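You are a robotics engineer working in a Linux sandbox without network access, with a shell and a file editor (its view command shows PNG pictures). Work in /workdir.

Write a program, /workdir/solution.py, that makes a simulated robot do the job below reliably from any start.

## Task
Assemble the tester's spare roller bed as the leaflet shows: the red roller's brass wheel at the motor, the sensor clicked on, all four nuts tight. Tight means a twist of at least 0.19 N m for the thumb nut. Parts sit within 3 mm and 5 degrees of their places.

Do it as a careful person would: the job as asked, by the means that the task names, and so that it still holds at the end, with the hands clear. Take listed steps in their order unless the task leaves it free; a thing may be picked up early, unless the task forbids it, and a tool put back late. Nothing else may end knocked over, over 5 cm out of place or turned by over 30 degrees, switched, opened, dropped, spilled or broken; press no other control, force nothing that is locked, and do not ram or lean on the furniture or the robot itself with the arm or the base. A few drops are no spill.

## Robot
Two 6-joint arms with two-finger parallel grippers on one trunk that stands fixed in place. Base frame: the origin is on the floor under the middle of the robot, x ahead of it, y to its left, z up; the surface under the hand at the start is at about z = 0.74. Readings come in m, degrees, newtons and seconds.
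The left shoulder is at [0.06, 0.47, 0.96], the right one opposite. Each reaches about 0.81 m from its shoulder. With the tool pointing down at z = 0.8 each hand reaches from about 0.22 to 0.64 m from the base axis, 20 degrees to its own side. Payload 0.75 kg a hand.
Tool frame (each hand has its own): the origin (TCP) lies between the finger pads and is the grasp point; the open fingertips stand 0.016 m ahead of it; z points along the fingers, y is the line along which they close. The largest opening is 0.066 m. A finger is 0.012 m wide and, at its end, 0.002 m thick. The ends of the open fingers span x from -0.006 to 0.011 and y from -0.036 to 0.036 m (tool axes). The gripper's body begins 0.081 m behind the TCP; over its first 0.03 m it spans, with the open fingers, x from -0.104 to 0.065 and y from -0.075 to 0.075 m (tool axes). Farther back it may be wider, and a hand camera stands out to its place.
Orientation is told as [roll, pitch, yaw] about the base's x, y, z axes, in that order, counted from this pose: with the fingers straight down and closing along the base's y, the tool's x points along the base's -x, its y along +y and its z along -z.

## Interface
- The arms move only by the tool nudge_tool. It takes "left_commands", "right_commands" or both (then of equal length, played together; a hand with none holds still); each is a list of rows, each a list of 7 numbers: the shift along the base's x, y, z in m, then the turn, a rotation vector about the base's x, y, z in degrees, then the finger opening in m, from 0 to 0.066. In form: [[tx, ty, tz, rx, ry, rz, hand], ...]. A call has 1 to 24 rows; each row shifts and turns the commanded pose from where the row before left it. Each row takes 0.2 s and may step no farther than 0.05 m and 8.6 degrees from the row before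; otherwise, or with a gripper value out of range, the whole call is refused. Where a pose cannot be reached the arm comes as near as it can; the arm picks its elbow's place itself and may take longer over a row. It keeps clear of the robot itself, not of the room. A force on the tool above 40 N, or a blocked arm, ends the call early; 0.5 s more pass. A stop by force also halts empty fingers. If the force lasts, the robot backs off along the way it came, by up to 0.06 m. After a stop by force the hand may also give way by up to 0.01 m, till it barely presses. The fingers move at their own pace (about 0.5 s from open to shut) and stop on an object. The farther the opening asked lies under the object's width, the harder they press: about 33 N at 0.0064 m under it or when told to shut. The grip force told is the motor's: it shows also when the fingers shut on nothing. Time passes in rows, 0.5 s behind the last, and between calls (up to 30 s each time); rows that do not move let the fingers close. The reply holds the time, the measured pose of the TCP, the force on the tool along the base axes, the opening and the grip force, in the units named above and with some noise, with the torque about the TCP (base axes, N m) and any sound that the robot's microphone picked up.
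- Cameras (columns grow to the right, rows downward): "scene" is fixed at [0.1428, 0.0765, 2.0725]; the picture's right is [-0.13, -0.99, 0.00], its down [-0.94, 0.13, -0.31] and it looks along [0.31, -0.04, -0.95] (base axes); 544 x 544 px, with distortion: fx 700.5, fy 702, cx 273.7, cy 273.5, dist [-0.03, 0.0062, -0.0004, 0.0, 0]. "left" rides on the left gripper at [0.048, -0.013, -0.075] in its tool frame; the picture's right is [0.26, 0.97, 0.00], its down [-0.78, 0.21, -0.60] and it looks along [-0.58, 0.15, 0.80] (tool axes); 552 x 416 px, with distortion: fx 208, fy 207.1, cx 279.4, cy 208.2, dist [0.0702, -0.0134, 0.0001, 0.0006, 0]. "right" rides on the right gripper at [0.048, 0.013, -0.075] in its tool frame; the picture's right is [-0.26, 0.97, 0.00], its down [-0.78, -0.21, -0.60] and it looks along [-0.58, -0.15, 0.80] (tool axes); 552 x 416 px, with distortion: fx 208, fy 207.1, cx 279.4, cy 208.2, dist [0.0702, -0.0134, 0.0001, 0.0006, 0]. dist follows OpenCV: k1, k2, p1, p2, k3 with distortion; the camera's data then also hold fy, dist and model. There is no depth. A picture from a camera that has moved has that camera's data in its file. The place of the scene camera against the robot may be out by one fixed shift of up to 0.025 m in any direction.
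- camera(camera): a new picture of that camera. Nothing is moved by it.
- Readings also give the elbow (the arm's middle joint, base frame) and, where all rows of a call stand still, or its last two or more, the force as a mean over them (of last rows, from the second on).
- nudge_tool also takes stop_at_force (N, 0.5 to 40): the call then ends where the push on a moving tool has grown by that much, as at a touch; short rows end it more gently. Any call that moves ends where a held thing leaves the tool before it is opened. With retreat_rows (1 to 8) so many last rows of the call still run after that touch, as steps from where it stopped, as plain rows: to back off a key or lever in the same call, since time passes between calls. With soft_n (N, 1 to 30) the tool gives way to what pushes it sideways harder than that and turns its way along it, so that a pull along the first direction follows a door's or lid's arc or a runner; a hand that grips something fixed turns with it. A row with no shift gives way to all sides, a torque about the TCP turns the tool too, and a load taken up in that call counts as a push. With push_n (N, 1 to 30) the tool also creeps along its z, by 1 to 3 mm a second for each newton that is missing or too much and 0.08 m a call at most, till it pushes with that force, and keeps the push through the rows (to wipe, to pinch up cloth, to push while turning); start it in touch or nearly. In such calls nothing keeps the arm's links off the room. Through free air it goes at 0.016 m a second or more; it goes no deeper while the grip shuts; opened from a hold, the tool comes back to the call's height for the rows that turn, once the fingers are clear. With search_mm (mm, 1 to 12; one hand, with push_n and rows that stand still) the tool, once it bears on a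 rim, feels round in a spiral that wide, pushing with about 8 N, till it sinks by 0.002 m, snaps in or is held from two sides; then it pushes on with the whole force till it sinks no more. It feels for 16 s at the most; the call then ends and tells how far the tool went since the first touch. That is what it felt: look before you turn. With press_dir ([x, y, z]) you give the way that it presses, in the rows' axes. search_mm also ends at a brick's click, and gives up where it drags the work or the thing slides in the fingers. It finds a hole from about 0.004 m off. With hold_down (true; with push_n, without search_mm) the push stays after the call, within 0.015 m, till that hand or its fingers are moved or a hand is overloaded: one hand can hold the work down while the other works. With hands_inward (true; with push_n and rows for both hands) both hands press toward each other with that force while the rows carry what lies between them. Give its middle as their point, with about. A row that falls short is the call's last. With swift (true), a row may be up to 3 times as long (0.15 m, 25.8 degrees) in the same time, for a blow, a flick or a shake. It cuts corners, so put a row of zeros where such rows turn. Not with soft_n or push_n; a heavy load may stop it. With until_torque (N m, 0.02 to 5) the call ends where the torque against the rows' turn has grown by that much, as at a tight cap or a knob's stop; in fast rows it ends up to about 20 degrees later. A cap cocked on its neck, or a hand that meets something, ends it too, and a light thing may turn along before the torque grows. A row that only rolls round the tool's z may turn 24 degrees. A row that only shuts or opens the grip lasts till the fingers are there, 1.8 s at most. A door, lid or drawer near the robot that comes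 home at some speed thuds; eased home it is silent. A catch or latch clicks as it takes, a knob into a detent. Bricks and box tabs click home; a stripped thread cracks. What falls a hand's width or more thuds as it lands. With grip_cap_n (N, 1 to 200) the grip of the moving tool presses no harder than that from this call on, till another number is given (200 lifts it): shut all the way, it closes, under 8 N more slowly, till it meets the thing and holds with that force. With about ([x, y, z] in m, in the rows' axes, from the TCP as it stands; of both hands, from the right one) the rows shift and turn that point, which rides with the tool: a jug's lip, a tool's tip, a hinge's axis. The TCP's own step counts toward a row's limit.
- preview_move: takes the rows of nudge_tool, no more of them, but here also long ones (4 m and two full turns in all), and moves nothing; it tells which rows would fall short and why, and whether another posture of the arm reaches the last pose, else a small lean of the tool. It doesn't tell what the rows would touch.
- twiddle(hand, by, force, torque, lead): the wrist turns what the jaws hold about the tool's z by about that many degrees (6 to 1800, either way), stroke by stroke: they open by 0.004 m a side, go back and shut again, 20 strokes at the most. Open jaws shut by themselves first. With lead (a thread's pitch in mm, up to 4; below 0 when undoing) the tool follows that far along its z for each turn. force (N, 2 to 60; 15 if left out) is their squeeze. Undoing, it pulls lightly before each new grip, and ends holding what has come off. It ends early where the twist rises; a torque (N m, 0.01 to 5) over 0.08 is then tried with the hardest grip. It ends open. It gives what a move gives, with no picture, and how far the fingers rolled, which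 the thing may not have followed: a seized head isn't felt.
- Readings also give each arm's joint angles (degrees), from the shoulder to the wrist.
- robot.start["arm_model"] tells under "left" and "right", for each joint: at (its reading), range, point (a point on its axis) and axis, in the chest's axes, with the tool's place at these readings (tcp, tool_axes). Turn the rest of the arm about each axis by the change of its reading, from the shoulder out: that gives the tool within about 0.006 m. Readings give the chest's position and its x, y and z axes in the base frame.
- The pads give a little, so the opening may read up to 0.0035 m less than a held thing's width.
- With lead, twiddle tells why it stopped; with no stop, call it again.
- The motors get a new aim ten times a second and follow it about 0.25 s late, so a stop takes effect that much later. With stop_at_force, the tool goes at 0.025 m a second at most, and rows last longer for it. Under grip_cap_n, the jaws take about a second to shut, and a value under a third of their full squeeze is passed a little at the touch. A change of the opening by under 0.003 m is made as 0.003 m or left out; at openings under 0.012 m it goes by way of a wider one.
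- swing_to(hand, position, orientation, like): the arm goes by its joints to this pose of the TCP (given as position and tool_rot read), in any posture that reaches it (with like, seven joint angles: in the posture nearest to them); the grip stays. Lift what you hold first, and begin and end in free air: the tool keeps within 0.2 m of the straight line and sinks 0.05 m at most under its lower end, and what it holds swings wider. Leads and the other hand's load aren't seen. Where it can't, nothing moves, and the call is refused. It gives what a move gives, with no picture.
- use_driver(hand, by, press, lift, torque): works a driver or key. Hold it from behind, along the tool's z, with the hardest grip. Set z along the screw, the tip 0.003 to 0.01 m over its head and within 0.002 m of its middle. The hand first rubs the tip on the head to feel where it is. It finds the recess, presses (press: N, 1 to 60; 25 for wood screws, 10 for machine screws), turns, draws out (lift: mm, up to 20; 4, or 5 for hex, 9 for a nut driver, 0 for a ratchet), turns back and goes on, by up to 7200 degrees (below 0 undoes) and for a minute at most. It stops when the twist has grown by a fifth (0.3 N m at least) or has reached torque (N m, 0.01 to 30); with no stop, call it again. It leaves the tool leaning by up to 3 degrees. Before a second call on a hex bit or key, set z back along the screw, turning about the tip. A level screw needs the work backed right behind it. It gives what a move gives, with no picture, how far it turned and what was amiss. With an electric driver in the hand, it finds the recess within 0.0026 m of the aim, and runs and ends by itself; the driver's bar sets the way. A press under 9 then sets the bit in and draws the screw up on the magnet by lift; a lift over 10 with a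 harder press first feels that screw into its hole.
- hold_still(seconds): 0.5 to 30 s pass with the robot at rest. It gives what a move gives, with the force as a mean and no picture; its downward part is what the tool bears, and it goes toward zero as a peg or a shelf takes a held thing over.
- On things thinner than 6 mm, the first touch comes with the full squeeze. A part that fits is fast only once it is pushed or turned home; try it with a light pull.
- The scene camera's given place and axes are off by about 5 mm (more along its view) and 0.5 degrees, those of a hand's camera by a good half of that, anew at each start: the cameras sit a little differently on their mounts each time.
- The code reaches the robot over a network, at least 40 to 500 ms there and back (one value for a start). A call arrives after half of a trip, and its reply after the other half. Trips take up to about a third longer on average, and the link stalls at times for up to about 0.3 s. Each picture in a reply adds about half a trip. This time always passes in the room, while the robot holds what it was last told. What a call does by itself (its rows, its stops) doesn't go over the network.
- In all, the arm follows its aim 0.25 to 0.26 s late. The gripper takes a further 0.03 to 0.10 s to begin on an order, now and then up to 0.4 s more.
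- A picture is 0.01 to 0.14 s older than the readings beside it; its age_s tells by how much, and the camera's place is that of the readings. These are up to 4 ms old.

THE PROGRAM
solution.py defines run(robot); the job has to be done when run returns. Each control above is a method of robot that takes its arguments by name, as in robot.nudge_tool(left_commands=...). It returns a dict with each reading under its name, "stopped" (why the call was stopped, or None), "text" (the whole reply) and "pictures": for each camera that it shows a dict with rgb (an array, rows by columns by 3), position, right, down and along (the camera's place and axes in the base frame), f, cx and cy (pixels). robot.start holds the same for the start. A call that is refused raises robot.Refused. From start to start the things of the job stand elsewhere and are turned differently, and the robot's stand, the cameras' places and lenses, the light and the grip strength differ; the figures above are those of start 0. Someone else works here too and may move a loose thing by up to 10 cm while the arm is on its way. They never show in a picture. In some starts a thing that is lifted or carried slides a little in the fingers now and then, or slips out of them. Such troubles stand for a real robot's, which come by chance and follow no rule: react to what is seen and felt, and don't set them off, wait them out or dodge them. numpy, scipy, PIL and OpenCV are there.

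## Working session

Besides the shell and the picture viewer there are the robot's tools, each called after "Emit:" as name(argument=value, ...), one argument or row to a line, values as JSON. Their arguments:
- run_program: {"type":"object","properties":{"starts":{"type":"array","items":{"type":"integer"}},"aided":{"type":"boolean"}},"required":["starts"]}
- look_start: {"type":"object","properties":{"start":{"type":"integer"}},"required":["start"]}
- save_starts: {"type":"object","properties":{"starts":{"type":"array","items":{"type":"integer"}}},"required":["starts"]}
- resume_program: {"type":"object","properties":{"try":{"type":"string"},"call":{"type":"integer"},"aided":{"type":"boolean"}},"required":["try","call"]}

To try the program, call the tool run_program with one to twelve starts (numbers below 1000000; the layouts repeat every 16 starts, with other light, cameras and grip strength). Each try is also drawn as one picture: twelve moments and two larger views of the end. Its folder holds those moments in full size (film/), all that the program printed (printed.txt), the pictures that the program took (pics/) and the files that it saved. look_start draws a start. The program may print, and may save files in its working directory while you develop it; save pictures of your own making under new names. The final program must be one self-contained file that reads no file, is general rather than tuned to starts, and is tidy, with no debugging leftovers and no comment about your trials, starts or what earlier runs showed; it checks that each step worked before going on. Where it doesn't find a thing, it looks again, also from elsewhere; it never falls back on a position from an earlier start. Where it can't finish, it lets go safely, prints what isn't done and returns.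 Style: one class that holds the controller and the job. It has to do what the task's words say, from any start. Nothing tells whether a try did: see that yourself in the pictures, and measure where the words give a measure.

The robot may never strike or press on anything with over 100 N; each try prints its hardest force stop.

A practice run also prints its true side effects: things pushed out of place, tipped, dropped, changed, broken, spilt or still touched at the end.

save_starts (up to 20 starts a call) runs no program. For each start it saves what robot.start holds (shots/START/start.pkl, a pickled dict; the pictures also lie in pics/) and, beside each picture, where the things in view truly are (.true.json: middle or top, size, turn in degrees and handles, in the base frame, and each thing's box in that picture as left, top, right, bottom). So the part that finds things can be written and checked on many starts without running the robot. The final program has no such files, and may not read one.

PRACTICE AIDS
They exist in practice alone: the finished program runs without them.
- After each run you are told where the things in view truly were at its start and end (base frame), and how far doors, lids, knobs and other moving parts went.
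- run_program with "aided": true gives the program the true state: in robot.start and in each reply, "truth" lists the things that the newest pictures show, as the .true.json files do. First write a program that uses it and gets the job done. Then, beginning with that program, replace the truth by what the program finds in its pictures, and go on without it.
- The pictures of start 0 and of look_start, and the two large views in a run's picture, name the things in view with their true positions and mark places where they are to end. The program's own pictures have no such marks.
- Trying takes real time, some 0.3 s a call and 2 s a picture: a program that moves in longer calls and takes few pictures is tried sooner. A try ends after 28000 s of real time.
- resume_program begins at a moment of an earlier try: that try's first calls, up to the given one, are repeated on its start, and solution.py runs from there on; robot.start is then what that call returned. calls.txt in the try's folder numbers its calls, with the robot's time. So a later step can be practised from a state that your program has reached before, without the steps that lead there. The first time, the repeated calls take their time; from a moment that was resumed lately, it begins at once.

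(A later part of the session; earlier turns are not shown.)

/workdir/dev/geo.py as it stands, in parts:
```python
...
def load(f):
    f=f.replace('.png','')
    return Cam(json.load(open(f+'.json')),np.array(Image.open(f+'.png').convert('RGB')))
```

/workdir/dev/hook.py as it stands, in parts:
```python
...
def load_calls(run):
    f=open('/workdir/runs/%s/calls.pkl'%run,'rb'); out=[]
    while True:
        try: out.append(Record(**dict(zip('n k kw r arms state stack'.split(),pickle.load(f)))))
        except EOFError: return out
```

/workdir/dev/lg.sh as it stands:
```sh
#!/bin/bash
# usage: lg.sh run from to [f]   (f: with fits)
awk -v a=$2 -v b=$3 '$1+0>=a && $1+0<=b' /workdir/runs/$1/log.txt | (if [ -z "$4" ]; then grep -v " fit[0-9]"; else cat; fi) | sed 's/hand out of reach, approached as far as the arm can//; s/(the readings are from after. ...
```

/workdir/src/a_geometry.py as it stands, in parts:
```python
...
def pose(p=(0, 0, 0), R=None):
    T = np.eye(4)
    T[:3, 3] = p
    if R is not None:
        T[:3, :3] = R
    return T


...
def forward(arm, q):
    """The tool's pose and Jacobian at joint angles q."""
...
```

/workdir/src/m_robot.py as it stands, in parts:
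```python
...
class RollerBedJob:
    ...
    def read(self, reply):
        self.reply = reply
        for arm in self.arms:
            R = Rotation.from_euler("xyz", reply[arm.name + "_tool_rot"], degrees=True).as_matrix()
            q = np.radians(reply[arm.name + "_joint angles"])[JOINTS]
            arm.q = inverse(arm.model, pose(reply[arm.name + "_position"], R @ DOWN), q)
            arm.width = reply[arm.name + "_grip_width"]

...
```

Emit:
run_program(
  starts=[16,18,19,21,22,24,25,26,28,29,30,31],
  aided=true,
)

```text
start 16: the program ran to its end; ended at 1426 s after 669 calls; force stops 0; side effects: none; picture: runs/037_start16/film.png
truly, at the start (base frame, m): roller bed frame middle [0.536, 0.031, 0.77], turned -90.0 degrees; drive roller middle [0.612, 0.284, 0.759], turned -83.0 degrees; idle roller middle [0.593, 0.378, 0.759], turned -83.0 degrees; idle roller middle [0.599, 0.331, 0.759], turned -83.0 degrees; idle roller middle [0.61, 0.235, 0.759], turned -83.0 degrees; clamp bar middle [0.58, -0.235, 0.758], turned -90.0 degrees; clamp bar middle [0.661, -0.219, 0.758], turned 108.0 degrees; speed sensor middle [0.479, -0.35, 0.756], turned -95.0 degrees; thumb nut middle [0.515, -0.133, 0.751], turned 90.0 degrees; thumb nut middle [0.493, -0.185, 0.751], turned 90.0 degrees; thumb nut middle [0.436, -0.257, 0.747], turned -140.0 degrees; thumb nut middle [0.493, -0.289, 0.751], turned 90.0 degrees; roller tray middle [0.602, 0.306, 0.748], turned -83.0 degrees
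truly, at the end (base frame, m): roller bed frame middle [0.341, 0.022, 0.77], turned -89.0 degrees; drive roller middle [0.331, 0.088, 0.772], turned -89.0 degrees; idle roller middle [0.322, 0.054, 0.772], turned -89.0 degrees; idle roller middle [0.325, -0.046, 0.772], turned -89.0 degrees; idle roller middle [0.323, -0.012, 0.772], turned -89.0 degrees; clamp bar middle [0.384, 0.022, 0.786], turned -89.0 degrees; clamp bar middle [0.262, 0.021, 0.786], turned 91.0 degrees; speed sensor middle [0.323, 0.021, 0.765], turned -90.0 degrees; thumb nut middle [0.263, -0.077, 0.799], turned 163.0 degrees; thumb nut middle [0.382, 0.12, 0.799], turned -153.0 degrees; thumb nut middle [0.26, 0.119, 0.799], turned -43.0 degrees; thumb nut middle [0.385, -0.076, 0.799], turned 155.0 degrees; playmat middle [0.536, 0.562, 0.76], its own corners [[0.465, 0.656, 0.745], [0.483, 0.478, 0.746], [0.608, 0.467, 0.778], [0.596, 0.656, 0.745]], 29% lying open; mat tray middle [0.535, 0.565, 0.757], turned -90.0 degrees; yellow plug middle [0.245, 0.777, 0.746], turned 0.0 degrees; red plug middle [0.345, 0.782, 0.746], turned 0.0 degrees
The roller bed is assembled.

start 18: the program ran to its end; ended at 1220 s after 627 calls; force stops 0; side effects: none; picture: runs/037_start18/film.png
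truly, at the start (base frame, m): roller bed frame middle [0.43, 0.048, 0.77], turned -103.0 degrees; drive roller middle [0.549, 0.302, 0.759], turned -82.0 degrees; idle roller middle [0.528, 0.396, 0.759], turned -82.0 degrees; idle roller middle [0.535, 0.349, 0.759], turned -82.0 degrees; idle roller middle [0.548, 0.254, 0.759], turned -82.0 degrees; clamp bar middle [0.53, -0.235, 0.758], turned -90.0 degrees; clamp bar middle [0.58, -0.235, 0.758], turned -90.0 degrees; speed sensor middle [0.455, -0.335, 0.756], turned -90.0 degrees; thumb nut middle [0.465, -0.133, 0.751], turned 90.0 degrees; thumb nut middle [0.443, -0.185, 0.751], turned 90.0 degrees; thumb nut middle [0.467, -0.268, 0.751], turned 48.0 degrees; thumb nut middle [0.303, -0.337, 0.747], turned -54.0 degrees; roller tray middle [0.538, 0.324, 0.748], turned -82.0 degrees; clamp tray middle [0.51, -0.235, 0.746], turned -90.0 degrees
truly, at the end (base frame, m): roller bed frame middle [0.345, 0.023, 0.77], turned -89.0 degrees; drive roller middle [0.334, 0.089, 0.772], turned -89.0 degrees; idle roller middle [0.327, -0.044, 0.772], turned -89.0 degrees; idle roller middle [0.328, -0.011, 0.772], turned -89.0 degrees; idle roller middle [0.326, 0.055, 0.772], turned -89.0 degrees; clamp bar middle [0.388, 0.023, 0.786], turned -89.0 degrees; clamp bar middle [0.266, 0.021, 0.786], turned -89.0 degrees; speed sensor middle [0.326, 0.022, 0.765], turned -89.0 degrees; thumb nut middle [0.267, -0.077, 0.799], turned 150.0 degrees; thumb nut middle [0.389, -0.075, 0.799], turned 132.0 degrees; thumb nut middle [0.385, 0.121, 0.799], turned 83.0 degrees; thumb nut middle [0.263, 0.119, 0.799], turned -39.0 degrees; playmat middle [0.486, 0.562, 0.76], its own corners [[0.415, 0.656, 0.745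], [0.433, 0.478, 0.746], [0.558, 0.467, 0.778], [0.546, 0.656, 0.745]], 29% lying open; mat tray middle [0.485, 0.565, 0.757], turned -90.0 degrees; roller tray middle [0.538, 0.324, 0.748], turned -82.0 degrees; red plug middle [0.295, 0.782, 0.746], turned 0.0 degrees
The roller bed is assembled.

start 19: the program ran to its end; ended at 1104 s after 623 calls; force stops 0; side effects: none; picture: runs/037_start19/film.png
truly, at the start (base frame, m): roller bed frame middle [0.502, 0.001, 0.77], turned -78.0 degrees; drive roller middle [0.564, 0.253, 0.759], turned -96.0 degrees; idle roller middle [0.567, 0.349, 0.759], turned -96.0 degrees; idle roller middle [0.562, 0.301, 0.759], turned -96.0 degrees; idle roller middle [0.551, 0.206, 0.759], turned -96.0 degrees; clamp bar middle [0.58, -0.285, 0.758], turned -90.0 degrees; clamp bar middle [0.659, -0.161, 0.758], turned -98.0 degrees; speed sensor middle [0.505, -0.385, 0.756], turned -90.0 degrees; thumb nut middle [0.515, -0.183, 0.751], turned 90.0 degrees; thumb nut middle [0.493, -0.235, 0.751], turned 90.0 degrees; thumb nut middle [0.335, -0.295, 0.747], turned -155.0 degrees; thumb nut middle [0.437, -0.326, 0.747], turned 3.0 degrees; clamp tray middle [0.56, -0.285, 0.746], turned -90.0 degrees; roller tray middle [0.559, 0.276, 0.748], turned -96.0 degrees
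truly, at the end (base frame, m): roller bed frame middle [0.351, -0.006, 0.77], turned -90.0 degrees; drive roller middle [0.34, 0.061, 0.772], turned -90.0 degrees; idle roller middle [0.334, 0.027, 0.772], turned -90.0 degrees; idle roller middle [0.333, -0.039, 0.772], turned -90.0 degrees; idle roller middle [0.332, -0.073, 0.772], turned -90.0 degrees; clamp bar middle [0.393, -0.006, 0.786], turned -90.0 degrees; clamp bar middle [0.271, -0.005, 0.786], turned 90.0 degrees; speed sensor middle [0.332, -0.006, 0.765], turned -91.0 degrees; thumb nut middle [0.393, -0.104, 0.799], turned 149.0 degrees; thumb nut middle [0.271, -0.104, 0.799], turned 152.0 degrees; thumb nut middle [0.271, 0.092, 0.799], turned -38.0 degrees; thumb nut middle [0.393, 0.092, 0.799], turned -70.0 degrees; playmat middle [0.536, 0.512, 0.76], its own corners [[0.465, 0.606, 0.745], [0.482, 0.429, 0.746], [0.608, 0.417, 0.778], [0.596, 0.606, 0.745]], 29% lying open; mat tray middle [0.535, 0.515, 0.757], turned -90.0 degrees; yellow plug middle [0.245, 0.728, 0.746], turned 0.0 degrees; red plug middle [0.345, 0.733, 0.746], turned 0.0 degrees
The roller bed is assembled.

start 21: the program ran to its end; ended at 1452 s after 801 calls; force stops 0; side effects: none; picture: runs/037_start21/film.png
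truly, at the start (base frame, m): roller bed frame middle [0.417, 0.027, 0.77], turned 178.0 degrees; drive roller middle [0.554, 0.238, 0.759], turned -89.0 degrees; idle roller middle [0.545, 0.334, 0.759], turned -89.0 degrees; idle roller middle [0.546, 0.286, 0.759], turned -89.0 degrees; idle roller middle [0.547, 0.19, 0.759], turned -89.0 degrees; clamp bar middle [0.524, -0.264, 0.758], turned 97.0 degrees; clamp bar middle [0.58, -0.285, 0.758], turned -90.0 degrees; speed sensor middle [0.455, -0.385, 0.756], turned -90.0 degrees; thumb nut middle [0.465, -0.183, 0.751], turned 90.0 degrees; thumb nut middle [0.443, -0.235, 0.751], turned 90.0 degrees; thumb nut middle [0.448, -0.332, 0.751], turned -92.0 degrees; thumb nut middle [0.363, -0.344, 0.747], turned -167.0 degrees; clamp tray middle [0.51, -0.285, 0.746], turned -90.0 degrees; roller tray middle [0.546, 0.261, 0.748], turned -89.0 degrees; roller bed leaflet middle [0.794, -0.107, 0.873], turned -89.0 degrees
truly, at the end (base frame, m): roller bed frame middle [0.364, -0.012, 0.77], turned -172.0 degrees; drive roller middle [0.429, 0.007, 0.772], turned -172.0 degrees; idle roller middle [0.395, 0.01, 0.772], turned -172.0 degrees; idle roller middle [0.329, 0.001, 0.772], turned -172.0 degrees; idle roller middle [0.296, -0.004, 0.772], turned -172.0 degrees; clamp bar middle [0.37, -0.055, 0.786], turned 8.0 degrees; clamp bar middle [0.352, 0.066, 0.786], turned -172.0 degrees; speed sensor middle [0.362, 0.006, 0.765], turned 9.0 degrees; thumb nut middle [0.274, -0.068, 0.799], turned 174.0 degrees; thumb nut middle [0.256, 0.052, 0.799], turned 176.0 degrees; thumb nut middle [0.468, -0.04, 0.799], turned -20.0 degrees; thumb nut middle [0.45, 0.081, 0.799], turned -68.0 degrees; playmat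 middle [0.486, 0.512, 0.76], its own corners [[0.415, 0.606, 0.745], [0.433, 0.428, 0.746], [0.558, 0.417, 0.778], [0.546, 0.606, 0.745]], 29% lying open; mat tray middle [0.485, 0.515, 0.757], turned -90.0 degrees; red plug middle [0.295, 0.732, 0.746], turned 0.0 degrees; yellow plug middle [0.195, 0.727, 0.746], turned 0.0 degrees
The roller bed is assembled.

start 22: the program ran to its end; ended at 1485 s after 696 calls; force stops 0; side effects: none; picture: runs/037_start22/film.png
truly, at the start (base frame, m): roller bed frame middle [0.552, 0.052, 0.77], turned -81.0 degrees; drive roller middle [0.478, 0.309, 0.759], turned -89.0 degrees; idle roller middle [0.469, 0.405, 0.759], turned -89.0 degrees; idle roller middle [0.47, 0.357, 0.759], turned -89.0 degrees; idle roller middle [0.472, 0.261, 0.759], turned -89.0 degrees; clamp bar middle [0.53, -0.235, 0.758], turned -90.0 degrees; clamp bar middle [0.58, -0.235, 0.758], turned -90.0 degrees; speed sensor middle [0.331, -0.299, 0.752], turned 178.0 degrees; thumb nut middle [0.465, -0.133, 0.751], turned 90.0 degrees; thumb nut middle [0.443, -0.185, 0.751], turned 90.0 degrees; thumb nut middle [0.391, -0.215, 0.747], turned 129.0 degrees; thumb nut middle [0.443, -0.289, 0.751], turned 90.0 degrees; roller tray middle [0.47, 0.332, 0.748], turned -89.0 degrees; clamp tray middle [0.51, -0.235, 0.746], turned -90.0 degrees
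truly, at the end (base frame, m): roller bed frame middle [0.347, 0.026, 0.77], turned -89.0 degrees; drive roller middle [0.336, 0.092, 0.772], turned -89.0 degrees; idle roller middle [0.328, 0.058, 0.772], turned -89.0 degrees; idle roller middle [0.33, -0.041, 0.772], turned -89.0 degrees; idle roller middle [0.329, -0.008, 0.772], turned -89.0 degrees; clamp bar middle [0.39, 0.028, 0.786], turned -89.0 degrees; clamp bar middle [0.268, 0.025, 0.786], turned -89.0 degrees; speed sensor middle [0.328, 0.026, 0.765], turned 91.0 degrees; thumb nut middle [0.391, -0.071, 0.799], turned 154.0 degrees; thumb nut middle [0.265, 0.123, 0.799], turned 174.0 degrees; thumb nut middle [0.269, -0.073, 0.799], turned -157.0 degrees; thumb nut middle [0.387, 0.125, 0.799], turned 122.0 degrees; playmat middle [0.486, 0.562, 0.76], its own corners [[0.415, 0.656, 0.745], [0.433, 0.478, 0.746], [0.558, 0.467, 0.778], [0.546, 0.656, 0.745]], 29% lying open; mat tray middle [0.485, 0.565, 0.757], turned -90.0 degrees; roller tray middle [0.47, 0.332, 0.748], turned -89.0 degrees; red plug middle [0.295, 0.782, 0.746], turned 0.0 degrees
The roller bed is assembled.

start 24: the program ran to its end; ended at 1670 s after 729 calls; force stops 0; side effects: none; picture: runs/037_start24/film.png
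truly, at the start (base frame, m): roller bed frame middle [0.546, -0.016, 0.77], turned 3.0 degrees; drive roller middle [0.588, 0.235, 0.759], turned -111.0 degrees; idle roller middle [0.615, 0.327, 0.759], turned -111.0 degrees; idle roller middle [0.598, 0.283, 0.759], turned -111.0 degrees; idle roller middle [0.563, 0.193, 0.759], turned -111.0 degrees; clamp bar middle [0.58, -0.285, 0.758], turned -90.0 degrees; clamp bar middle [0.63, -0.285, 0.758], turned -90.0 degrees; speed sensor middle [0.437, -0.403, 0.752], turned 117.0 degrees; thumb nut middle [0.515, -0.183, 0.751], turned 90.0 degrees; thumb nut middle [0.493, -0.235, 0.751], turned 90.0 degrees; thumb nut middle [0.487, -0.294, 0.751], turned -21.0 degrees; thumb nut middle [0.405, -0.345, 0.747], turned -83.0 degrees; roller tray middle [0.589, 0.259, 0.748], turned -111.0 degrees; clamp tray middle [0.56, -0.285, 0.746], turned -90.0 degrees
truly, at the end (base frame, m): roller bed frame middle [0.361, 0.007, 0.77], turned -4.0 degrees; drive roller middle [0.293, 0.0, 0.772], turned -4.0 degrees; idle roller middle [0.327, -0.01, 0.772], turned 176.0 degrees; idle roller middle [0.426, -0.016, 0.772], turned 176.0 degrees; idle roller middle [0.393, -0.012, 0.772], turned 176.0 degrees; clamp bar middle [0.364, 0.05, 0.786], turned 176.0 degrees; clamp bar middle [0.356, -0.072, 0.786], turned 177.0 degrees; speed sensor middle [0.36, -0.011, 0.765], turned 177.0 degrees; thumb nut middle [0.258, -0.066, 0.799], turned 164.0 degrees; thumb nut middle [0.454, -0.078, 0.799], turned 146.0 degrees; thumb nut middle [0.266, 0.056, 0.799], turned 68.0 degrees; thumb nut middle [0.461, 0.044, 0.799], turned -60.0 degrees; playmat middle [0.536, 0.512, 0.76], its own corners [[0.465, 0.606, 0.745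], [0.483, 0.428, 0.746], [0.608, 0.417, 0.778], [0.596, 0.606, 0.745]], 29% lying open; mat tray middle [0.535, 0.515, 0.757], turned -90.0 degrees; yellow plug middle [0.245, 0.727, 0.746], turned 0.0 degrees; red plug middle [0.345, 0.732, 0.746], turned 0.0 degrees
The roller bed is assembled.

start 25: the program ran to its end; ended at 1239 s after 729 calls; force stops 0; side effects: none; picture: runs/037_start25/film.png
truly, at the start (base frame, m): roller bed frame middle [0.572, -0.105, 0.77], turned -97.0 degrees; drive roller middle [0.522, 0.128, 0.759], turned -93.0 degrees; idle roller middle [0.518, 0.225, 0.759], turned -93.0 degrees; idle roller middle [0.516, 0.177, 0.759], turned -93.0 degrees; idle roller middle [0.512, 0.081, 0.759], turned -93.0 degrees; clamp bar middle [0.58, -0.385, 0.758], turned -90.0 degrees; clamp bar middle [0.654, -0.367, 0.755], turned 90.0 degrees; speed sensor middle [0.38, -0.456, 0.752], turned 153.0 degrees; thumb nut middle [0.515, -0.283, 0.751], turned 90.0 degrees; thumb nut middle [0.493, -0.335, 0.751], turned 90.0 degrees; thumb nut middle [0.437, -0.359, 0.747], turned -6.0 degrees; thumb nut middle [0.518, -0.485, 0.751], turned 159.0 degrees; roller tray middle [0.515, 0.152, 0.748], turned -93.0 degrees; clamp tray middle [0.56, -0.385, 0.746], turned -90.0 degrees
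truly, at the end (base frame, m): roller bed frame middle [0.347, -0.078, 0.77], turned -92.0 degrees; drive roller middle [0.339, -0.01, 0.772], turned -92.0 degrees; idle roller middle [0.33, -0.044, 0.772], turned -92.0 degrees; idle roller middle [0.326, -0.144, 0.772], turned -92.0 degrees; idle roller middle [0.326, -0.109, 0.772], turned -92.0 degrees; clamp bar middle [0.389, -0.08, 0.786], turned -92.0 degrees; clamp bar middle [0.267, -0.075, 0.786], turned -93.0 degrees; speed sensor middle [0.328, -0.077, 0.765], turned 88.0 degrees; thumb nut middle [0.385, -0.177, 0.799], turned 156.0 degrees; thumb nut middle [0.271, 0.023, 0.799], turned -177.0 degrees; thumb nut middle [0.263, -0.173, 0.799], turned 74.0 degrees; thumb nut middle [0.393, 0.019, 0.799], turned -107.0 degrees; yellow plug middle [0.245, 0.627, 0.746], turned 0.0 degrees; red plug middle [0.345, 0.632, 0.746], turned 0.0 degrees; playmat middle [0.536, 0.412, 0.76], its own corners [[0.465, 0.506, 0.745], [0.483, 0.328, 0.746], [0.608, 0.317, 0.778], [0.596, 0.506, 0.745]], 29% lying open; mat tray middle [0.535, 0.415, 0.757], turned -90.0 degrees
The roller bed is assembled.

start 26: the program ran to its end; ended at 1072 s after 545 calls; force stops 0; side effects: none; picture: runs/037_start26/film.png
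truly, at the start (base frame, m): roller bed frame middle [0.576, -0.051, 0.77], turned 17.0 degrees; drive roller middle [0.546, 0.183, 0.759], turned -93.0 degrees; idle roller middle [0.543, 0.28, 0.759], turned -93.0 degrees; idle roller middle [0.54, 0.232, 0.759], turned -93.0 degrees; idle roller middle [0.535, 0.136, 0.759], turned -93.0 degrees; clamp bar middle [0.577, -0.447, 0.758], turned -88.0 degrees; clamp bar middle [0.67, -0.346, 0.757], turned -72.0 degrees; speed sensor middle [0.375, -0.423, 0.752], turned 63.0 degrees; thumb nut middle [0.515, -0.233, 0.751], turned 90.0 degrees; thumb nut middle [0.493, -0.285, 0.751], turned 90.0 degrees; thumb nut middle [0.436, -0.352, 0.747], turned -28.0 degrees; thumb nut middle [0.471, -0.412, 0.751], turned 68.0 degrees; clamp tray middle [0.56, -0.335, 0.746], turned -90.0 degrees; roller tray middle [0.539, 0.207, 0.748], turned -93.0 degrees
truly, at the end (base frame, m): roller bed frame middle [0.345, -0.007, 0.77], turned -6.0 degrees; drive roller middle [0.277, -0.012, 0.772], turned -6.0 degrees; idle roller middle [0.376, -0.03, 0.772], turned 174.0 degrees; idle roller middle [0.41, -0.033, 0.772], turned 174.0 degrees; idle roller middle [0.311, -0.023, 0.772], turned 174.0 degrees; clamp bar middle [0.35, 0.036, 0.786], turned -6.0 degrees; clamp bar middle [0.67, -0.346, 0.757], turned -72.0 degrees; speed sensor middle [0.344, -0.026, 0.765], turned 174.0 degrees; thumb nut middle [0.515, -0.233, 0.751], turned 90.0 degrees; thumb nut middle [0.493, -0.285, 0.751], turned 90.0 degrees; thumb nut middle [0.436, -0.352, 0.747], turned -28.0 degrees; thumb nut middle [0.471, -0.412, 0.751], turned 68.0 degrees; playmat middle [0.536, 0.462, 0.76], its own corners [[0.465, 0.556, 0.745], [0.483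, 0.378, 0.746], [0.608, 0.367, 0.778], [0.596, 0.556, 0.745]], 29% lying open; mat tray middle [0.535, 0.465, 0.757], turned -90.0 degrees; clamp tray middle [0.56, -0.335, 0.746], turned -90.0 degrees; roller tray middle [0.539, 0.208, 0.748], turned -93.0 degrees
Stopped: no clamp bar was found. Not done: clamp bar, thumb nut, thumb nut, thumb nut, thumb nut

start 28: the program ran to its end; ended at 1396 s after 726 calls; force stops 2, the hardest at 40 N; side effects: none; picture: runs/037_start28/film.png
truly, at the start (base frame, m): roller bed frame middle [0.537, 0.038, 0.77], turned 10.0 degrees; drive roller middle [0.561, 0.272, 0.759], turned -93.0 degrees; idle roller middle [0.559, 0.368, 0.759], turned -93.0 degrees; idle roller middle [0.556, 0.321, 0.759], turned -93.0 degrees; idle roller middle [0.551, 0.225, 0.759], turned -93.0 degrees; clamp bar middle [0.517, -0.296, 0.758], turned -75.0 degrees; clamp bar middle [0.633, -0.231, 0.746], turned 87.0 degrees; speed sensor middle [0.307, -0.311, 0.752], turned 171.0 degrees; thumb nut middle [0.465, -0.133, 0.751], turned 90.0 degrees; thumb nut middle [0.443, -0.185, 0.751], turned 90.0 degrees; thumb nut middle [0.309, -0.236, 0.747], turned 48.0 degrees; thumb nut middle [0.362, -0.24, 0.747], turned 172.0 degrees; clamp tray middle [0.51, -0.235, 0.746], turned -90.0 degrees; roller tray middle [0.555, 0.296, 0.748], turned -93.0 degrees; roller bed leaflet middle [0.795, 0.124, 0.873], turned -91.0 degrees
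truly, at the end (base frame, m): roller bed frame middle [0.365, 0.009, 0.77], turned -1.0 degrees; drive roller middle [0.298, -0.002, 0.772], turned -1.0 degrees; idle roller middle [0.333, -0.01, 0.772], turned 179.0 degrees; idle roller middle [0.399, -0.01, 0.772], turned 179.0 degrees; idle roller middle [0.433, -0.011, 0.772], turned 179.0 degrees; clamp bar middle [0.365, 0.053, 0.786], turned 179.0 degrees; clamp bar middle [0.365, -0.07, 0.786], turned -1.0 degrees; speed sensor middle [0.365, -0.009, 0.765], turned 179.0 degrees; thumb nut middle [0.61, -0.179, 0.756], turned 89.0 degrees; thumb nut middle [0.495, -0.043, 0.747], turned 47.0 degrees; thumb nut middle [0.268, 0.053, 0.799], turned 112.0 degrees; thumb nut middle [0.267, -0.069, 0.799], turned -127.0 degrees; playmat middle [0.486, 0.562, 0.76], its own corners [[0.415, 0.656, 0.745], [0.433, 0.478, 0.746], [0.558, 0.467, 0.778], [0.546, 0.656, 0.745]], 29% lying open; mat tray middle [0.485, 0.565, 0.757], turned -90.0 degrees; roller tray middle [0.555, 0.295, 0.748], turned -93.0 degrees; red plug middle [0.295, 0.782, 0.746], turned 0.0 degrees
Stopped: the nut doesn't show on its stud. Not done: thumb nut, thumb nut

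start 29: the program ran to its end; ended at 1203 s after 650 calls; force stops 0; side effects: none; picture: runs/037_start29/film.png
truly, at the start (base frame, m): roller bed frame middle [0.489, -0.004, 0.77], turned -94.0 degrees; drive roller middle [0.556, 0.26, 0.759], turned -89.0 degrees; idle roller middle [0.546, 0.356, 0.759], turned -89.0 degrees; idle roller middle [0.547, 0.308, 0.759], turned -89.0 degrees; idle roller middle [0.549, 0.212, 0.759], turned -89.0 degrees; clamp bar middle [0.415, -0.436, 0.748], turned 177.0 degrees; clamp bar middle [0.619, -0.367, 0.757], turned -125.0 degrees; speed sensor middle [0.475, -0.385, 0.756], turned -94.0 degrees; thumb nut middle [0.465, -0.183, 0.751], turned 90.0 degrees; thumb nut middle [0.443, -0.235, 0.751], turned 90.0 degrees; thumb nut middle [0.485, -0.323, 0.751], turned 11.0 degrees; thumb nut middle [0.443, -0.339, 0.751], turned 90.0 degrees; clamp tray middle [0.51, -0.285, 0.746], turned -90.0 degrees
truly, at the end (base frame, m): roller bed frame middle [0.348, -0.001, 0.77], turned -90.0 degrees; drive roller middle [0.338, 0.066, 0.772], turned -90.0 degrees; idle roller middle [0.328, -0.033, 0.772], turned -90.0 degrees; idle roller middle [0.33, -0.068, 0.772], turned -90.0 degrees; idle roller middle [0.33, 0.032, 0.772], turned -90.0 degrees; clamp bar middle [0.267, -0.001, 0.786], turned -90.0 degrees; clamp bar middle [0.391, 0.0, 0.786], turned -90.0 degrees; speed sensor middle [0.329, -0.001, 0.765], turned -90.0 degrees; thumb nut middle [0.39, 0.097, 0.799], turned 123.0 degrees; thumb nut middle [0.268, -0.099, 0.799], turned 166.0 degrees; thumb nut middle [0.268, 0.097, 0.799], turned 79.0 degrees; thumb nut middle [0.39, -0.099, 0.799], turned -96.0 degrees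; playmat middle [0.486, 0.512, 0.76], its own corners [[0.415, 0.606, 0.745], [0.432, 0.429, 0.746], [0.558, 0.417, 0.778], [0.546, 0.606, 0.745]], 29% lying open; mat tray middle [0.485, 0.515, 0.757], turned -90.0 degrees; red plug middle [0.295, 0.733, 0.746], turned 0.0 degrees; yellow plug middle [0.195, 0.728, 0.746], turned 0.0 degrees
The roller bed is assembled.

start 30: the program ran to its end; ended at 1499 s after 742 calls; force stops 0; side effects: none; picture: runs/037_start30/film.png
truly, at the start (base frame, m): roller bed frame middle [0.459, -0.05, 0.77], turned -7.0 degrees; drive roller middle [0.55, 0.204, 0.759], turned -80.0 degrees; idle roller middle [0.525, 0.297, 0.759], turned -80.0 degrees; idle roller middle [0.534, 0.25, 0.759], turned -80.0 degrees; idle roller middle [0.55, 0.156, 0.759], turned -80.0 degrees; clamp bar middle [0.527, -0.367, 0.758], turned 79.0 degrees; clamp bar middle [0.606, -0.388, 0.758], turned 78.0 degrees; speed sensor middle [0.455, -0.435, 0.756], turned -90.0 degrees; thumb nut middle [0.465, -0.233, 0.751], turned 90.0 degrees; thumb nut middle [0.443, -0.285, 0.751], turned 90.0 degrees; thumb nut middle [0.428, -0.328, 0.751], turned 90.0 degrees; thumb nut middle [0.386, -0.398, 0.747], turned 30.0 degrees; roller tray middle [0.538, 0.225, 0.748], turned -80.0 degrees; clamp tray middle [0.51, -0.335, 0.746], turned -90.0 degrees
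truly, at the end (base frame, m): roller bed frame middle [0.351, -0.002, 0.77], turned -6.0 degrees; drive roller middle [0.284, -0.005, 0.772], turned -6.0 degrees; idle roller middle [0.381, -0.024, 0.772], turned 174.0 degrees; idle roller middle [0.316, -0.017, 0.772], turned 174.0 degrees; idle roller middle [0.416, -0.028, 0.772], turned 174.0 degrees; clamp bar middle [0.355, 0.041, 0.786], turned -6.0 degrees; clamp bar middle [0.343, -0.08, 0.786], turned -6.0 degrees; speed sensor middle [0.349, -0.02, 0.765], turned -6.0 degrees; thumb nut middle [0.245, -0.07, 0.799], turned 138.0 degrees; thumb nut middle [0.44, -0.091, 0.799], turned 158.0 degrees; thumb nut middle [0.258, 0.051, 0.799], turned 176.0 degrees; thumb nut middle [0.396, -0.06, 0.779], turned -132.0 degrees; playmat middle [0.486, 0.462, 0.76], its own corners [[0.415, 0.556, 0.745], [0.433, 0.378, 0.746], [0.558, 0.367, 0.778], [0.546, 0.556, 0.745]], 29% lying open; mat tray middle [0.485, 0.465, 0.757], turned -90.0 degrees; red plug middle [0.295, 0.682, 0.746], turned 0.0 degrees; yellow plug middle [0.195, 0.677, 0.746], turned 0.0 degrees
Stopped: the nut doesn't show on its stud. Not done: thumb nut

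start 31: the program ran to its end; ended at 1629 s after 857 calls; force stops 0; side effects: none; picture: runs/037_start31/film.png
truly, at the start (base frame, m): roller bed frame middle [0.466, -0.052, 0.77], turned 86.0 degrees; drive roller middle [0.569, 0.202, 0.759], turned -98.0 degrees; idle roller middle [0.575, 0.299, 0.759], turned -98.0 degrees; idle roller middle [0.568, 0.251, 0.759], turned -98.0 degrees; idle roller middle [0.555, 0.156, 0.759], turned -98.0 degrees; clamp bar middle [0.58, -0.335, 0.758], turned -90.0 degrees; clamp bar middle [0.675, -0.23, 0.748], turned -92.0 degrees; speed sensor middle [0.525, -0.441, 0.756], turned 116.0 degrees; thumb nut middle [0.515, -0.233, 0.751], turned 90.0 degrees; thumb nut middle [0.493, -0.285, 0.751], turned 90.0 degrees; thumb nut middle [0.539, -0.323, 0.751], turned -146.0 degrees; thumb nut middle [0.357, -0.366, 0.747], turned 138.0 degrees; clamp tray middle [0.56, -0.335, 0.746], turned -90.0 degrees; roller tray middle [0.565, 0.226, 0.748], turned -98.0 degrees
truly, at the end (base frame, m): roller bed frame middle [0.312, -0.004, 0.77], turned 92.0 degrees; drive roller middle [0.324, -0.071, 0.772], turned 92.0 degrees; idle roller middle [0.328, 0.063, 0.772], turned -87.0 degrees; idle roller middle [0.332, -0.037, 0.772], turned -88.0 degrees; idle roller middle [0.329, 0.029, 0.772], turned -87.0 degrees; clamp bar middle [0.269, -0.006, 0.786], turned -88.0 degrees; clamp bar middle [0.391, 0.0, 0.786], turned -88.0 degrees; speed sensor middle [0.33, -0.004, 0.765], turned 93.0 degrees; thumb nut middle [0.505, -0.257, 0.756], turned 113.0 degrees; thumb nut middle [0.273, -0.104, 0.799], turned 125.0 degrees; thumb nut middle [0.512, -0.335, 0.756], turned -74.0 degrees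; thumb nut middle [0.395, -0.099, 0.799], turned -158.0 degrees; playmat middle [0.536, 0.462, 0.76], its own corners [[0.465, 0.556, 0.745], [0.483, 0.378, 0.746], [0.608, 0.367, 0.778], [0.596, 0.556, 0.745]], 29% lying open; mat tray middle [0.535, 0.465, 0.757], turned -90.0 degrees; clamp tray middle [0.564, -0.339, 0.746], turned -87.0 degrees
Stopped: no thumb nut was found. Not done: thumb nut, thumb nut
```

```bash
cd /workdir; cat > dev/sb.sh <<'E'
#!/bin/bash
# usage: sb.sh 037 : setbacks, stops and failed tries of each start
for d in /workdir/runs/$1_start*; do echo "== $(basename $d) $(tail -1 $d/log.txt)"; awk '/====/{cur=$4" "$5} /SETBACK|STOPPED|REFUSED|TEXT|(lower|seated|fast) -> False/{if($0!~/heard: snap/){$0=$0; print cur": "$0}}' $d/log.txt | sed 's/hand out of reach, approached as far as the arm can//; s/(the readings are.*)//; s/ lean.*//; s/  */ /g; s/SETBACK in //; s/; the commanded pose[^[]*/ /' | cut -c1-${W:-150} | head -${H:-12}; done
E
chmod +x dev/sb.sh; dev/sb.sh 037
```

```text
== 037_start16 END t1425 real 2238 cpu 96
thumb nut: 245 holds_fast -> False
thumb nut: 253 holds_fast -> False
t1205 : 600 take_nut : the nut doesn't show on its stud
== 037_start18 END t1220 real 1961 cpu 96
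t1022 : 532 take_nut : the nut doesn't show on its stud
== 037_start19 END t1104 real 1779 cpu 97
idle roller: 152 lower -> False [ 1.04 -0.41 7.5 -0.45 -0.21 -0.11]
clamp bar: 177 lower -> False [ 1.98 0.22 7.92 0.51 -0.24 -0.4 ]
== 037_start21 END t1451 real 2439 cpu 118
t51 : 36 STOPPED stopped in row 8 (right hand): the held thing left the tool ['persist', 'bring_frame_near', 'pull_frame', 'send']
idle roller: 141 STOPPED stopped in row 6 (left hand): the held thing left the tool ['fit_part', 'pick', 'move', 'send']
idle roller: 143 move : stopped in row 6 (left hand): the held thing left the tool 
idle roller: 168 lower -> False [ 0.3 -2.71 6.16 -0.56 -0.26 0.21]
idle roller: 173 lower -> False [ 0.35 -1.53 6.03 -0.38 -0.39 0.26]
idle roller: 205 lower -> False [-0.41 -1.99 5.92 -0.59 -0.22 -0.18]
idle roller: 210 lower -> False [-0.44 -0.98 5.86 -0.11 0.04 -0.05]
thumb nut: 446 holds_fast -> False
thumb nut: 550 sight_part : the thumb nut isn't where it was seen
== 037_start22 END t1484 real 2389 cpu 107
idle roller: 118 STOPPED stopped in row 8 (left hand): the held thing left the tool ['fit_part', 'travel', 'move', 'send']
idle roller: 120 move : stopped in row 8 (left hand): the held thing left the tool 
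clamp bar: 187 lower -> False [ 0.58 0.83 8.07 0.36 -0.24 0.12]
clamp bar: 193 lower -> False [ 1.4 1.27 8.57 0.45 -0.42 -0.2 ]
clamp bar: 198 lower -> False [ 2.83 1.99 8.51 0.75 -0.68 -0.2 ]
clamp bar: 206 lower -> False [ 1.28 2.33 8.79 0.76 -0.4 0.06]
clamp bar: 211 lower -> False [ 2.02 3.48 8.7 0.98 -0.49 -0.02]
== 037_start24 END t1670 real 2482 cpu 107
clamp bar: 253 lower -> False [ 2.74 4.84 9.46 1.13 -0.85 0.25]
clamp bar: 258 lower -> False [ 2.57 3.84 8.43 0.92 -0.73 0.06]
clamp bar: 263 lower -> False [ 2.31 4.58 8.94 1. -0.9 0.27]
t1163 : 513 take_nut : the nut doesn't show on its stud
== 037_start25 END t1239 real 2004 cpu 105
idle roller: 164 lower -> False [-0.36 -0.79 7.7 -0.36 0.03 -0.02]
idle roller: 172 lower -> False [ 2.21 -2.52 13.05 -0.76 -0.23 0.3 ]
thumb nut: 375 sight_part : the thumb nut isn't where it was seen
== 037_start26 END t1072 real 1539 cpu 182
t50 : 55 take_frame : the frame isn't where it was seen
idle roller: 247 lower -> False [-0.07 -1.14 5.23 -0.12 -0.07 0.07]
clamp bar: 290 sight_part : the clamp bar isn't where it was seen
clamp bar: 321 find : no clamp bar was found
clamp bar: 352 find : no clamp bar was found
clamp bar: 383 find : no clamp bar was found
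clamp bar: 417 sight_part : the clamp bar isn't where it was seen
clamp bar: 448 find : no clamp bar was found
clamp bar: 479 find : no clamp bar was found
clamp bar: 510 find : no clamp bar was found
clamp bar: 541 find : no clamp bar was found
== 037_start28 END t1396 real 1984 cpu 134
clamp bar: 177 pick : the clamp bar wasn't gripped
clamp bar: 224 STOPPED stopped in row 4 (right hand): the force on the tool passed its limit at 40 N (the readings are from after the ['set_down', 'tr
clamp bar: 226 move : stopped in row 4 (right hand): the force on the tool passed its limit at 40 N  
clamp bar: 251 STOPPED stopped in row 5 (right hand): the force on the tool passed its limit at 40 N (the readings are from after the ['set_down', 'tr
clamp bar: 253 move : stopped in row 5 (right hand): the force on the tool passed its limit at 40 N  
clamp bar: 302 lower -> False [ 0.91 1.53 5.55 0.49 -0.35 -0.33]
thumb nut: 426 holds_fast -> False
thumb nut: 532 holds_fast -> False
thumb nut: 539 holds_fast -> False
thumb nut: 545 holds_fast -> False
thumb nut: 554 holds_fast -> False
thumb nut: 564 holds_fast -> False
== 037_start29 END t1203 real 1990 cpu 121
== 037_start30 END t1498 real 2140 cpu 118
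t54 : 39 STOPPED stopped in row 10 (left hand): the held thing left the tool ['persist', 'bring_frame_near', 'pull_frame', 'send']
red roller: 137 lower -> False [ 0.33 -1.29 9.28 -0.3 -0.1 0.16]
thumb nut: 288 aim_at : the frame isn't where it was seen
thumb nut: 646 lower -> False [-38.48 -52.39 80.46 -1.09 3.39 -0.36]
thumb nut: 650 TEXT heard: thud
t1310 : 657 take_nut : the nut doesn't show on its stud
t1335 : 666 take_nut : the nut doesn't show on its stud
t1354 : 677 take_nut : the nut doesn't show on its stud
t1376 : 687 take_nut : the nut doesn't show on its stud
t1396 : 697 take_nut : the nut doesn't show on its stud
t1416 : 708 take_nut : the nut doesn't show on its stud
t1438 : 718 take_nut : the nut doesn't show on its stud
== 037_start31 END t1629 real 2339 cpu 165
sensor [0.: 63 lower -> False [ 0.85 2.93 7.57 0.81 -0.51 0.08]
sensor [0.: 69 lower -> False [ 1.39 2.95 7.47 0.49 -0.74 0.25]
sensor [0.: 74 lower -> False [ 1.56 1.89 7.64 0.61 -0.69 0.11]
sensor [0.: 80 TEXT right : row 2 (row 2: the arm would meet the robot's body; short by 0.007 m and 1.0 degrees)
sensor [0.: 83 TEXT right : row 3 (row 3: the arm would meet the robot's body; short by 0.012 m and 2.0 degrees)
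sensor [0.: 86 holds_fast -> False
sensor [0.: 92 lower -> False [ 2.44 3.71 7.42 0.29 -0.76 0.49]
sensor [0.: 101 TEXT right : row 3 (row 3: the arm would meet the robot's body; short by 0.013 m and 2.0 degrees)
sensor [0.: 104 TEXT right : row 4 (row 4: the arm would meet the robot's body; short by 0.018 m and 3.0 degrees)
sensor [0.: 107 holds_fast -> False
sensor [0.: 112 lower -> False [ 0.92 2.75 7.28 0.51 -0.72 0.29]
sensor [0.: 119 lower -> False [ 1.46 3.12 7.08 0.47 -0.68 0.43]
```

```bash
cd /workdir && dev/lg.sh 037_start30 620 658 f; echo; dev/lg.sh 037_start28 515 640 | cut -c1-170
```

```text
621 spot_parts -> right tnut(359 -162 1.90)
623 fit149 thumb nut score 0.79 sup 67 [ 3.05 -3.13 -3.88 -0.17 -0.11 0. ]
624 pick right [ 361.6 -159.52 753.12] tilt 0 lean 16 roll -0 yaw 50
625 fit150 thumb nut score 0.76 sup 65 [-0.02 -0.24 -0.6 -0.19 -0.14 -0. ]
627 fit151 thumb nut score 0.79 sup 67 [ 0.28 -0.18 0.31 -0.13 -0.12 -0. ]
630 pick -> 0.0231 [-0.84 0.48 -0.21 0.14 0.04 0.23]
631 fit152 thumb nut score 0.77 sup 38 [ 0.98 -0.69 2.35 -0.5 -0.92 -0.03]
633 fit153 thumb nut score 0.79 sup 39 [ 1.29 -0.94 1.87 -0.06 -0.05 0. ]
633 fit154 frame score 0.48 sup 293 [ 0.24 1.37 -0.41 0.27 -0.09 0.04]
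639 fit155 thumb nut score 0.72 sup 36 [ 1.01 -0.79 2.14 0.23 0.39 -0.02]
639 fit156 frame score 0.43 sup 275 [ 1.35 2.13 -0.7 0.18 -0.15 0.11]
646 lower -> False [-38.48 -52.39 80.46 -1.09 3.39 -0.36] lean 17 roll 0 yaw -36 [1.4, 1.6, -2.4]
648 holds_fast -> True
650 TEXT heard: thud
651 screw_down ==== t1310
657 fit157 thumb nut score 0.34 sup 28 [ 2.97 -4.94 -0.25 -0.01 0.04 -0. ]
657 SETBACK in take_nut : the nut doesn't show on its stud
657 recover t1326

523 pick -> 0.023 [ 2.54 2.54 -6.66 0.37 -0.64 -0.04]
530 lower -> True [ 0.13 0.62 -1. -0. -0. 0.16] lean 11 roll 0 yaw 45 [-0.6, -1.2, -0.5]
532 holds_fast -> False
537 lower -> True [ 1.7 -0.37 -1.51 0. -0.27 -0.21] lean 11 roll 0 yaw 45 [0.3, 0.6, -1.4]
539 holds_fast -> False
543 lower -> True [ 1.58 -0.96 -0.67 -0.09 -0.26 -0.11] lean 10 roll -0 yaw 45 [-6.0, -5.8, -1.4]
545 holds_fast -> False
552 lower -> True [ 1.27 1.61 1.55 0.28 -0.45 -0.21] lean 11 roll -0 yaw 45 [-4.9, -4.6, -1.4]
554 holds_fast -> False
562 lower -> True [ 0.95 0.66 -2.67 -0.01 -0.12 0.02] lean 11 roll -0 yaw 45 [2.0, 2.4, -1.5]
564 holds_fast -> False
570 lower -> True [ 0.21 0.25 0.69 0.2 0.03 -0.05] lean 11 roll -0 yaw 45 [-3.4, -2.6, -1.2]
572 holds_fast -> False
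579 lower -> True [ 1.35 0.96 -2.62 0.2 -0.22 -0.07] lean 11 roll -0 yaw 45 [-0.6, -0.3, -1.4]
581 holds_fast -> False
585 lower -> True [-0.21 0.25 -2.54 0.14 -0.02 0.03] lean 11 roll -0 yaw 45 [-4.7, -5.7, -1.1]
587 holds_fast -> False
594 lower -> True [ 0.45 0.88 1.29 0.15 -0.45 0.07] lean 11 roll -0 yaw 45 [0.4, -0.2, -0.5]
596 holds_fast -> False
604 lower -> True [-0.6 -0.45 -2.46 -0.07 0.11 0. ] lean 11 roll 0 yaw 45 [-4.6, -4.5, -1.6]
606 holds_fast -> True
609 screw_down ==== t1120
618 run_nut -> right False 300 0.0228 0.01
621 SETBACK in take_nut : the nut doesn't show on its stud
621 recover t1144
627 find_frame -> [ 0.36 -0.01 -0.01]
628 spot_parts -> scene tnut(487 -36 1.71)
628 screw_down ==== t1158
634 SETBACK in take_nut : the nut doesn't show on its stud
634 recover t1175
640 find_frame -> [ 0.36 -0.01 -0.01]
```

```bash
cd /workdir && cat > dev/cl.py <<'E'
exec(open('/workdir/dev/hook.py').read())
# cl.py run from to side : the calls, with the tool's reading and the aim
run,a,b,side=sys.argv[1],int(sys.argv[2]),int(sys.argv[3]),sys.argv[4]; k=0 if side=='left' else 1
st=pickle.load(open('/workdir/shots/0/start.pkl','rb'))
class R: start=st; Refused=Exception
j=RollerBedJob(R); arm=j.arms[k]
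for c in load_calls(run):
    if a<=c.n<=b and c.k!='camera' and (side+'_commands' in c.kw or c.k!='nudge_tool'):
        aim,sag=c.arms[k]; A=forward(arm.model,aim)[0]; G=forward(arm.model,aim-sag)[0]; r=c.r; p=np.array(r[side+'_position'])*1e3
        print(c.n,'/'.join(c.stack[-4:-1])[-34:],'rows',len(c.kw.get(side+'_commands',[])),'at',p.round(1),'-goal',(p-G[:3,3]*1e3).round(1),'sag',((A-G)[:3,3]*1e3).round(),'F',np.round(r[side+'_force']),'w%.1f'%(r[side+'_grip_width']*1e3),'q',np.round(r[side+'_joint angles'])[JOINTS].astype(int))
E
python3 dev/cl.py 037_start30 630 652 right | sed 's/  */ /g'; python3 dev/cl.py 037_start28 512 533 left | sed 's/  */ /g';python3 dev/cl.py 037_start28 512 533 right | sed 's/  */ /g'
```

```text
630 fit_part/pick/move rows 6 at [ 353.2 -171.6 794.3] -goal [-1.2 0.5 -1.5] sag [4. 4. 7.] F [-1. -1. -2.] w23.1 q [ 45 23 116 1 27 -4]
632 fit_part/travel/move rows 21 at [417.6 -22.7 833.1] -goal [-0.2 -1.3 -4.3] sag [ 3. 3. 10.] F [ 8. 12. -1.] w23.1 q [ 57 58 40 -17 86 99]
634 approaches/settle/move rows 11 at [424. -6.7 892.9] -goal [-3.8 -1.6 -8.6] sag [ 1. 2. 13.] F [-4. -7. -4.] w23.1 q [ 57 60 24 -16 96 96]
635 approaches/settle/move rows 8 at [412.8 -26. 895.9] -goal [-2. -0.9 -1.3] sag [ 2. 2. 18.] F [-4. -6. -5.] w23.1 q [ 57 61 23 -16 103 94]
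636 approaches/settle/move rows 7 at [410.5 -30.1 901.5] -goal [-0.3 1. 4.2] sag [ 2. 3. 19.] F [-5. -7. -3.] w23.1 q [ 57 61 21 -16 106 94]
637 approaches/settle/move rows 7 at [413.4 -27.3 907.6] -goal [1.6 2.3 7.5] sag [ 2. 2. 16.] F [1. 2. 1.] w23.1 q [ 57 62 19 -16 106 94]
638 approaches/settle/move rows 7 at [412.7 -27.6 892.7] -goal [ -1.7 -1.9 -12.2] sag [ 1. 0. 11.] F [ 0. -1. -3.] w23.1 q [ 57 63 19 -16 106 93]
640 approaches/settle/move rows 7 at [413.8 -27.1 892.8] -goal [-0.9 -1. -3.8] sag [ 2. 2. 20.] F [ 8. 13. -1.] w23.1 q [ 57 62 21 -17 104 94]
641 approaches/settle/move rows 7 at [412.2 -29.1 897.7] -goal [-0.4 0.2 3.6] sag [ 2. 2. 22.] F [ 2. 2. -3.] w23.1 q [ 57 63 19 -17 106 93]
642 approaches/settle/move rows 7 at [415.1 -24.9 904.2] -goal [0.8 1.9 8.2] sag [ 2. 2. 20.] F [2. 6. 1.] w23.1 q [ 57 63 17 -17 106 93]
643 approaches/settle/move rows 7 at [415. -25.5 890.6] -goal [ -1.2 -1.8 -10.7] sag [ 1. 1. 15.] F [-1. 0. -4.] w23.1 q [ 57 63 20 -16 104 94]
644 approaches/settle/move rows 7 at [413.8 -26.5 895.1] -goal [-0.6 0. 1.2] sag [ 2. 2. 22.] F [ 1. 1. -4.] w23.1 q [ 57 63 20 -16 105 94]
645 start_nut/lower/move rows 24 at [415. -25.6 893.4] -goal [-1.3 -1.7 -0.8] sag [ 2. 2. 22.] F [-0. -1. -4.] w23.1 q [ 57 62 22 -16 103 94]
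646 start_nut/lower/move rows 7 at [416.5 -23.4 898. ] -goal [0.2 0.5 3.8] sag [ 2. 2. 22.] F [ 1. 2. -2.] w23.1 q [ 57 62 20 -16 104 94]
647 fit_part/start_nut/move rows 12 at [399.6 -42.1 906.4] -goal [-0. 2.7 9.8] sag [ 2. 3. 20.] F [ 0. -1. 0.] w23.1 q [ 56 63 18 -14 112 117]
648 start_nut/holds_fast/move rows 6 at [389.1 -55. 907.7] -goal [-0.8 1.8 6.6] sag [ 1. 3. 20.] F [3. 6. 0.] w23.1 q [ 56 63 18 -14 117 116]
649 fit_part/let_go/press rows 1 at [388.2 -54.6 907.4] -goal [-0.2 2.1 3.2] sag [ 1. 3. 20.] F [ 4. 9. -2.] w23.1 q [ 56 63 18 -14 117 116]
650 <lambda>/fit_part/let_go rows 3 at [387.8 -55.1 906.9] -goal [-0.6 1.6 2.7] sag [ 1. 3. 20.] F [ 7. 10. -1.] w31.0 q [ 56 62 19 -14 117 116]
651 fit_part/let_go/move rows 7 at [373.5 -59.6 936.1] -goal [ 4.1 11.3 0.9] sag [ 9. 13. 23.] F [ 0. 1. -4.] w31.0 q [ 57 56 26 -14 116 116]
652 park/travel/move rows 23 at [ 313.4 -489.7 1028.9] -goal [20.9 -1.8 28.6] sag [20. -4. 32.] F [6. 1. 4.] w31.0 q [ -3 -19 116 -2 84 3]
512 hover/travel/move rows 12 at [ 567.3 -174.6 829.3] -goal [ 0.6 -1.8 -2. ] sag [ 4. 3. 11.] F [-8. -5. -1.] w65.8 q [32 51 54 -4 68 8]
514 hover/travel/move rows 6 at [ 568.4 -173.2 828.2] -goal [-0.1 1. -1.5] sag [ 3. 4. 13.] F [1. 0. 1.] w65.8 q [32 51 54 -4 68 7]
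516 fit_part/pick/move rows 5 at [ 571.3 -173.4 787.9] -goal [-0.1 0.9 -2.1] sag [ 4. 4. 13.] F [ 3. 2. -1.] w36.7 q [31 55 54 -4 63 7]
518 fit_part/pick/move rows 5 at [ 575.2 -170.8 767.2] -goal [-0. 1.5 7.1] sag [ 5. 4. 14.] F [-7. -4. 6.] w37.0 q [31 58 53 -4 60 8]
519 pick/settle/move rows 4 at [ 576.4 -170.1 766.9] -goal [1.2 2.2 6.8] sag [ 5. 4. 11.] F [-9. -7. 9.] w36.7 q [31 58 53 -4 61 8]
520 pick/settle/move rows 4 at [ 576.4 -170.1 766.7] -goal [1.2 2.2 6.6] sag [5. 3. 9.] F [ 1. 1. 13.] w36.7 q [31 58 53 -4 61 7]
521 pick/settle/move rows 4 at [ 576.5 -170. 766.5] -goal [1.3 2.3 6.4] sag [4. 2. 6.] F [-7. -3. 12.] w36.7 q [31 58 53 -4 61 7]
522 <lambda>/fit_part/pick rows 3 at [ 579.8 -173.7 766.9] -goal [ 4.1 -2.3 4.2] sag [4. 1. 4.] F [-6. -3. 10.] w23.0 q [31 58 53 -4 60 7]
523 fit_part/pick/move rows 6 at [ 576.9 -175.7 782.1] -goal [ -3.1 -1.7 -18.1] sag [4. 1. 4.] F [16. 10. -4.] w23.0 q [31 57 52 -4 64 6]
525 fit_part/travel/move rows 10 at [459.2 -68.3 835.9] -goal [-1.2 1. -1.8] sag [ 4. 3. 10.] F [-2. -1. -0.] w23.0 q [46 45 64 -4 63 2]
527 approaches/settle/move rows 4 at [462.1 -72.6 828.3] -goal [ 1.3 -2.6 -6.1] sag [ 5. 2. 12.] F [ 5. 6. -1.] w23.0 q [46 44 68 -3 58 2]
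528 approaches/settle/move rows 4 at [461.2 -70.8 830.4] -goal [ 0.4 -0.8 -4. ] sag [ 4. 3. 14.] F [ 8. 8. -2.] w23.0 q [46 44 67 -4 59 2]
530 start_nut/lower/move rows 6 at [460.8 -69.1 824.5] -goal [0.3 0.7 2. ] sag [ 4. 4. 16.] F [-1. -1. -0.] w23.0 q [46 44 68 -3 57 2]
531 fit_part/start_nut/move rows 9 at [461. -69.3 826.3] -goal [ 0.3 -0.4 1.9] sag [ 4. 4. 16.] F [-4. -3. -1.] w23.0 q [48 45 67 -9 59 30]
532 start_nut/holds_fast/move rows 6 at [461.5 -69.1 829.9] -goal [ 0.5 0.3 -2.4] sag [ 4. 3. 16.] F [ 8. 9. -2.] w23.0 q [48 45 66 -9 60 30]
533 start_nut/approaches/move rows 8 at [461.7 -71.5 829.1] -goal [ 1.1 -1.7 -3.4] sag [ 4. 3. 16.] F [ 2. 2. -4.] w23.0 q [46 44 68 -4 58 2]
```

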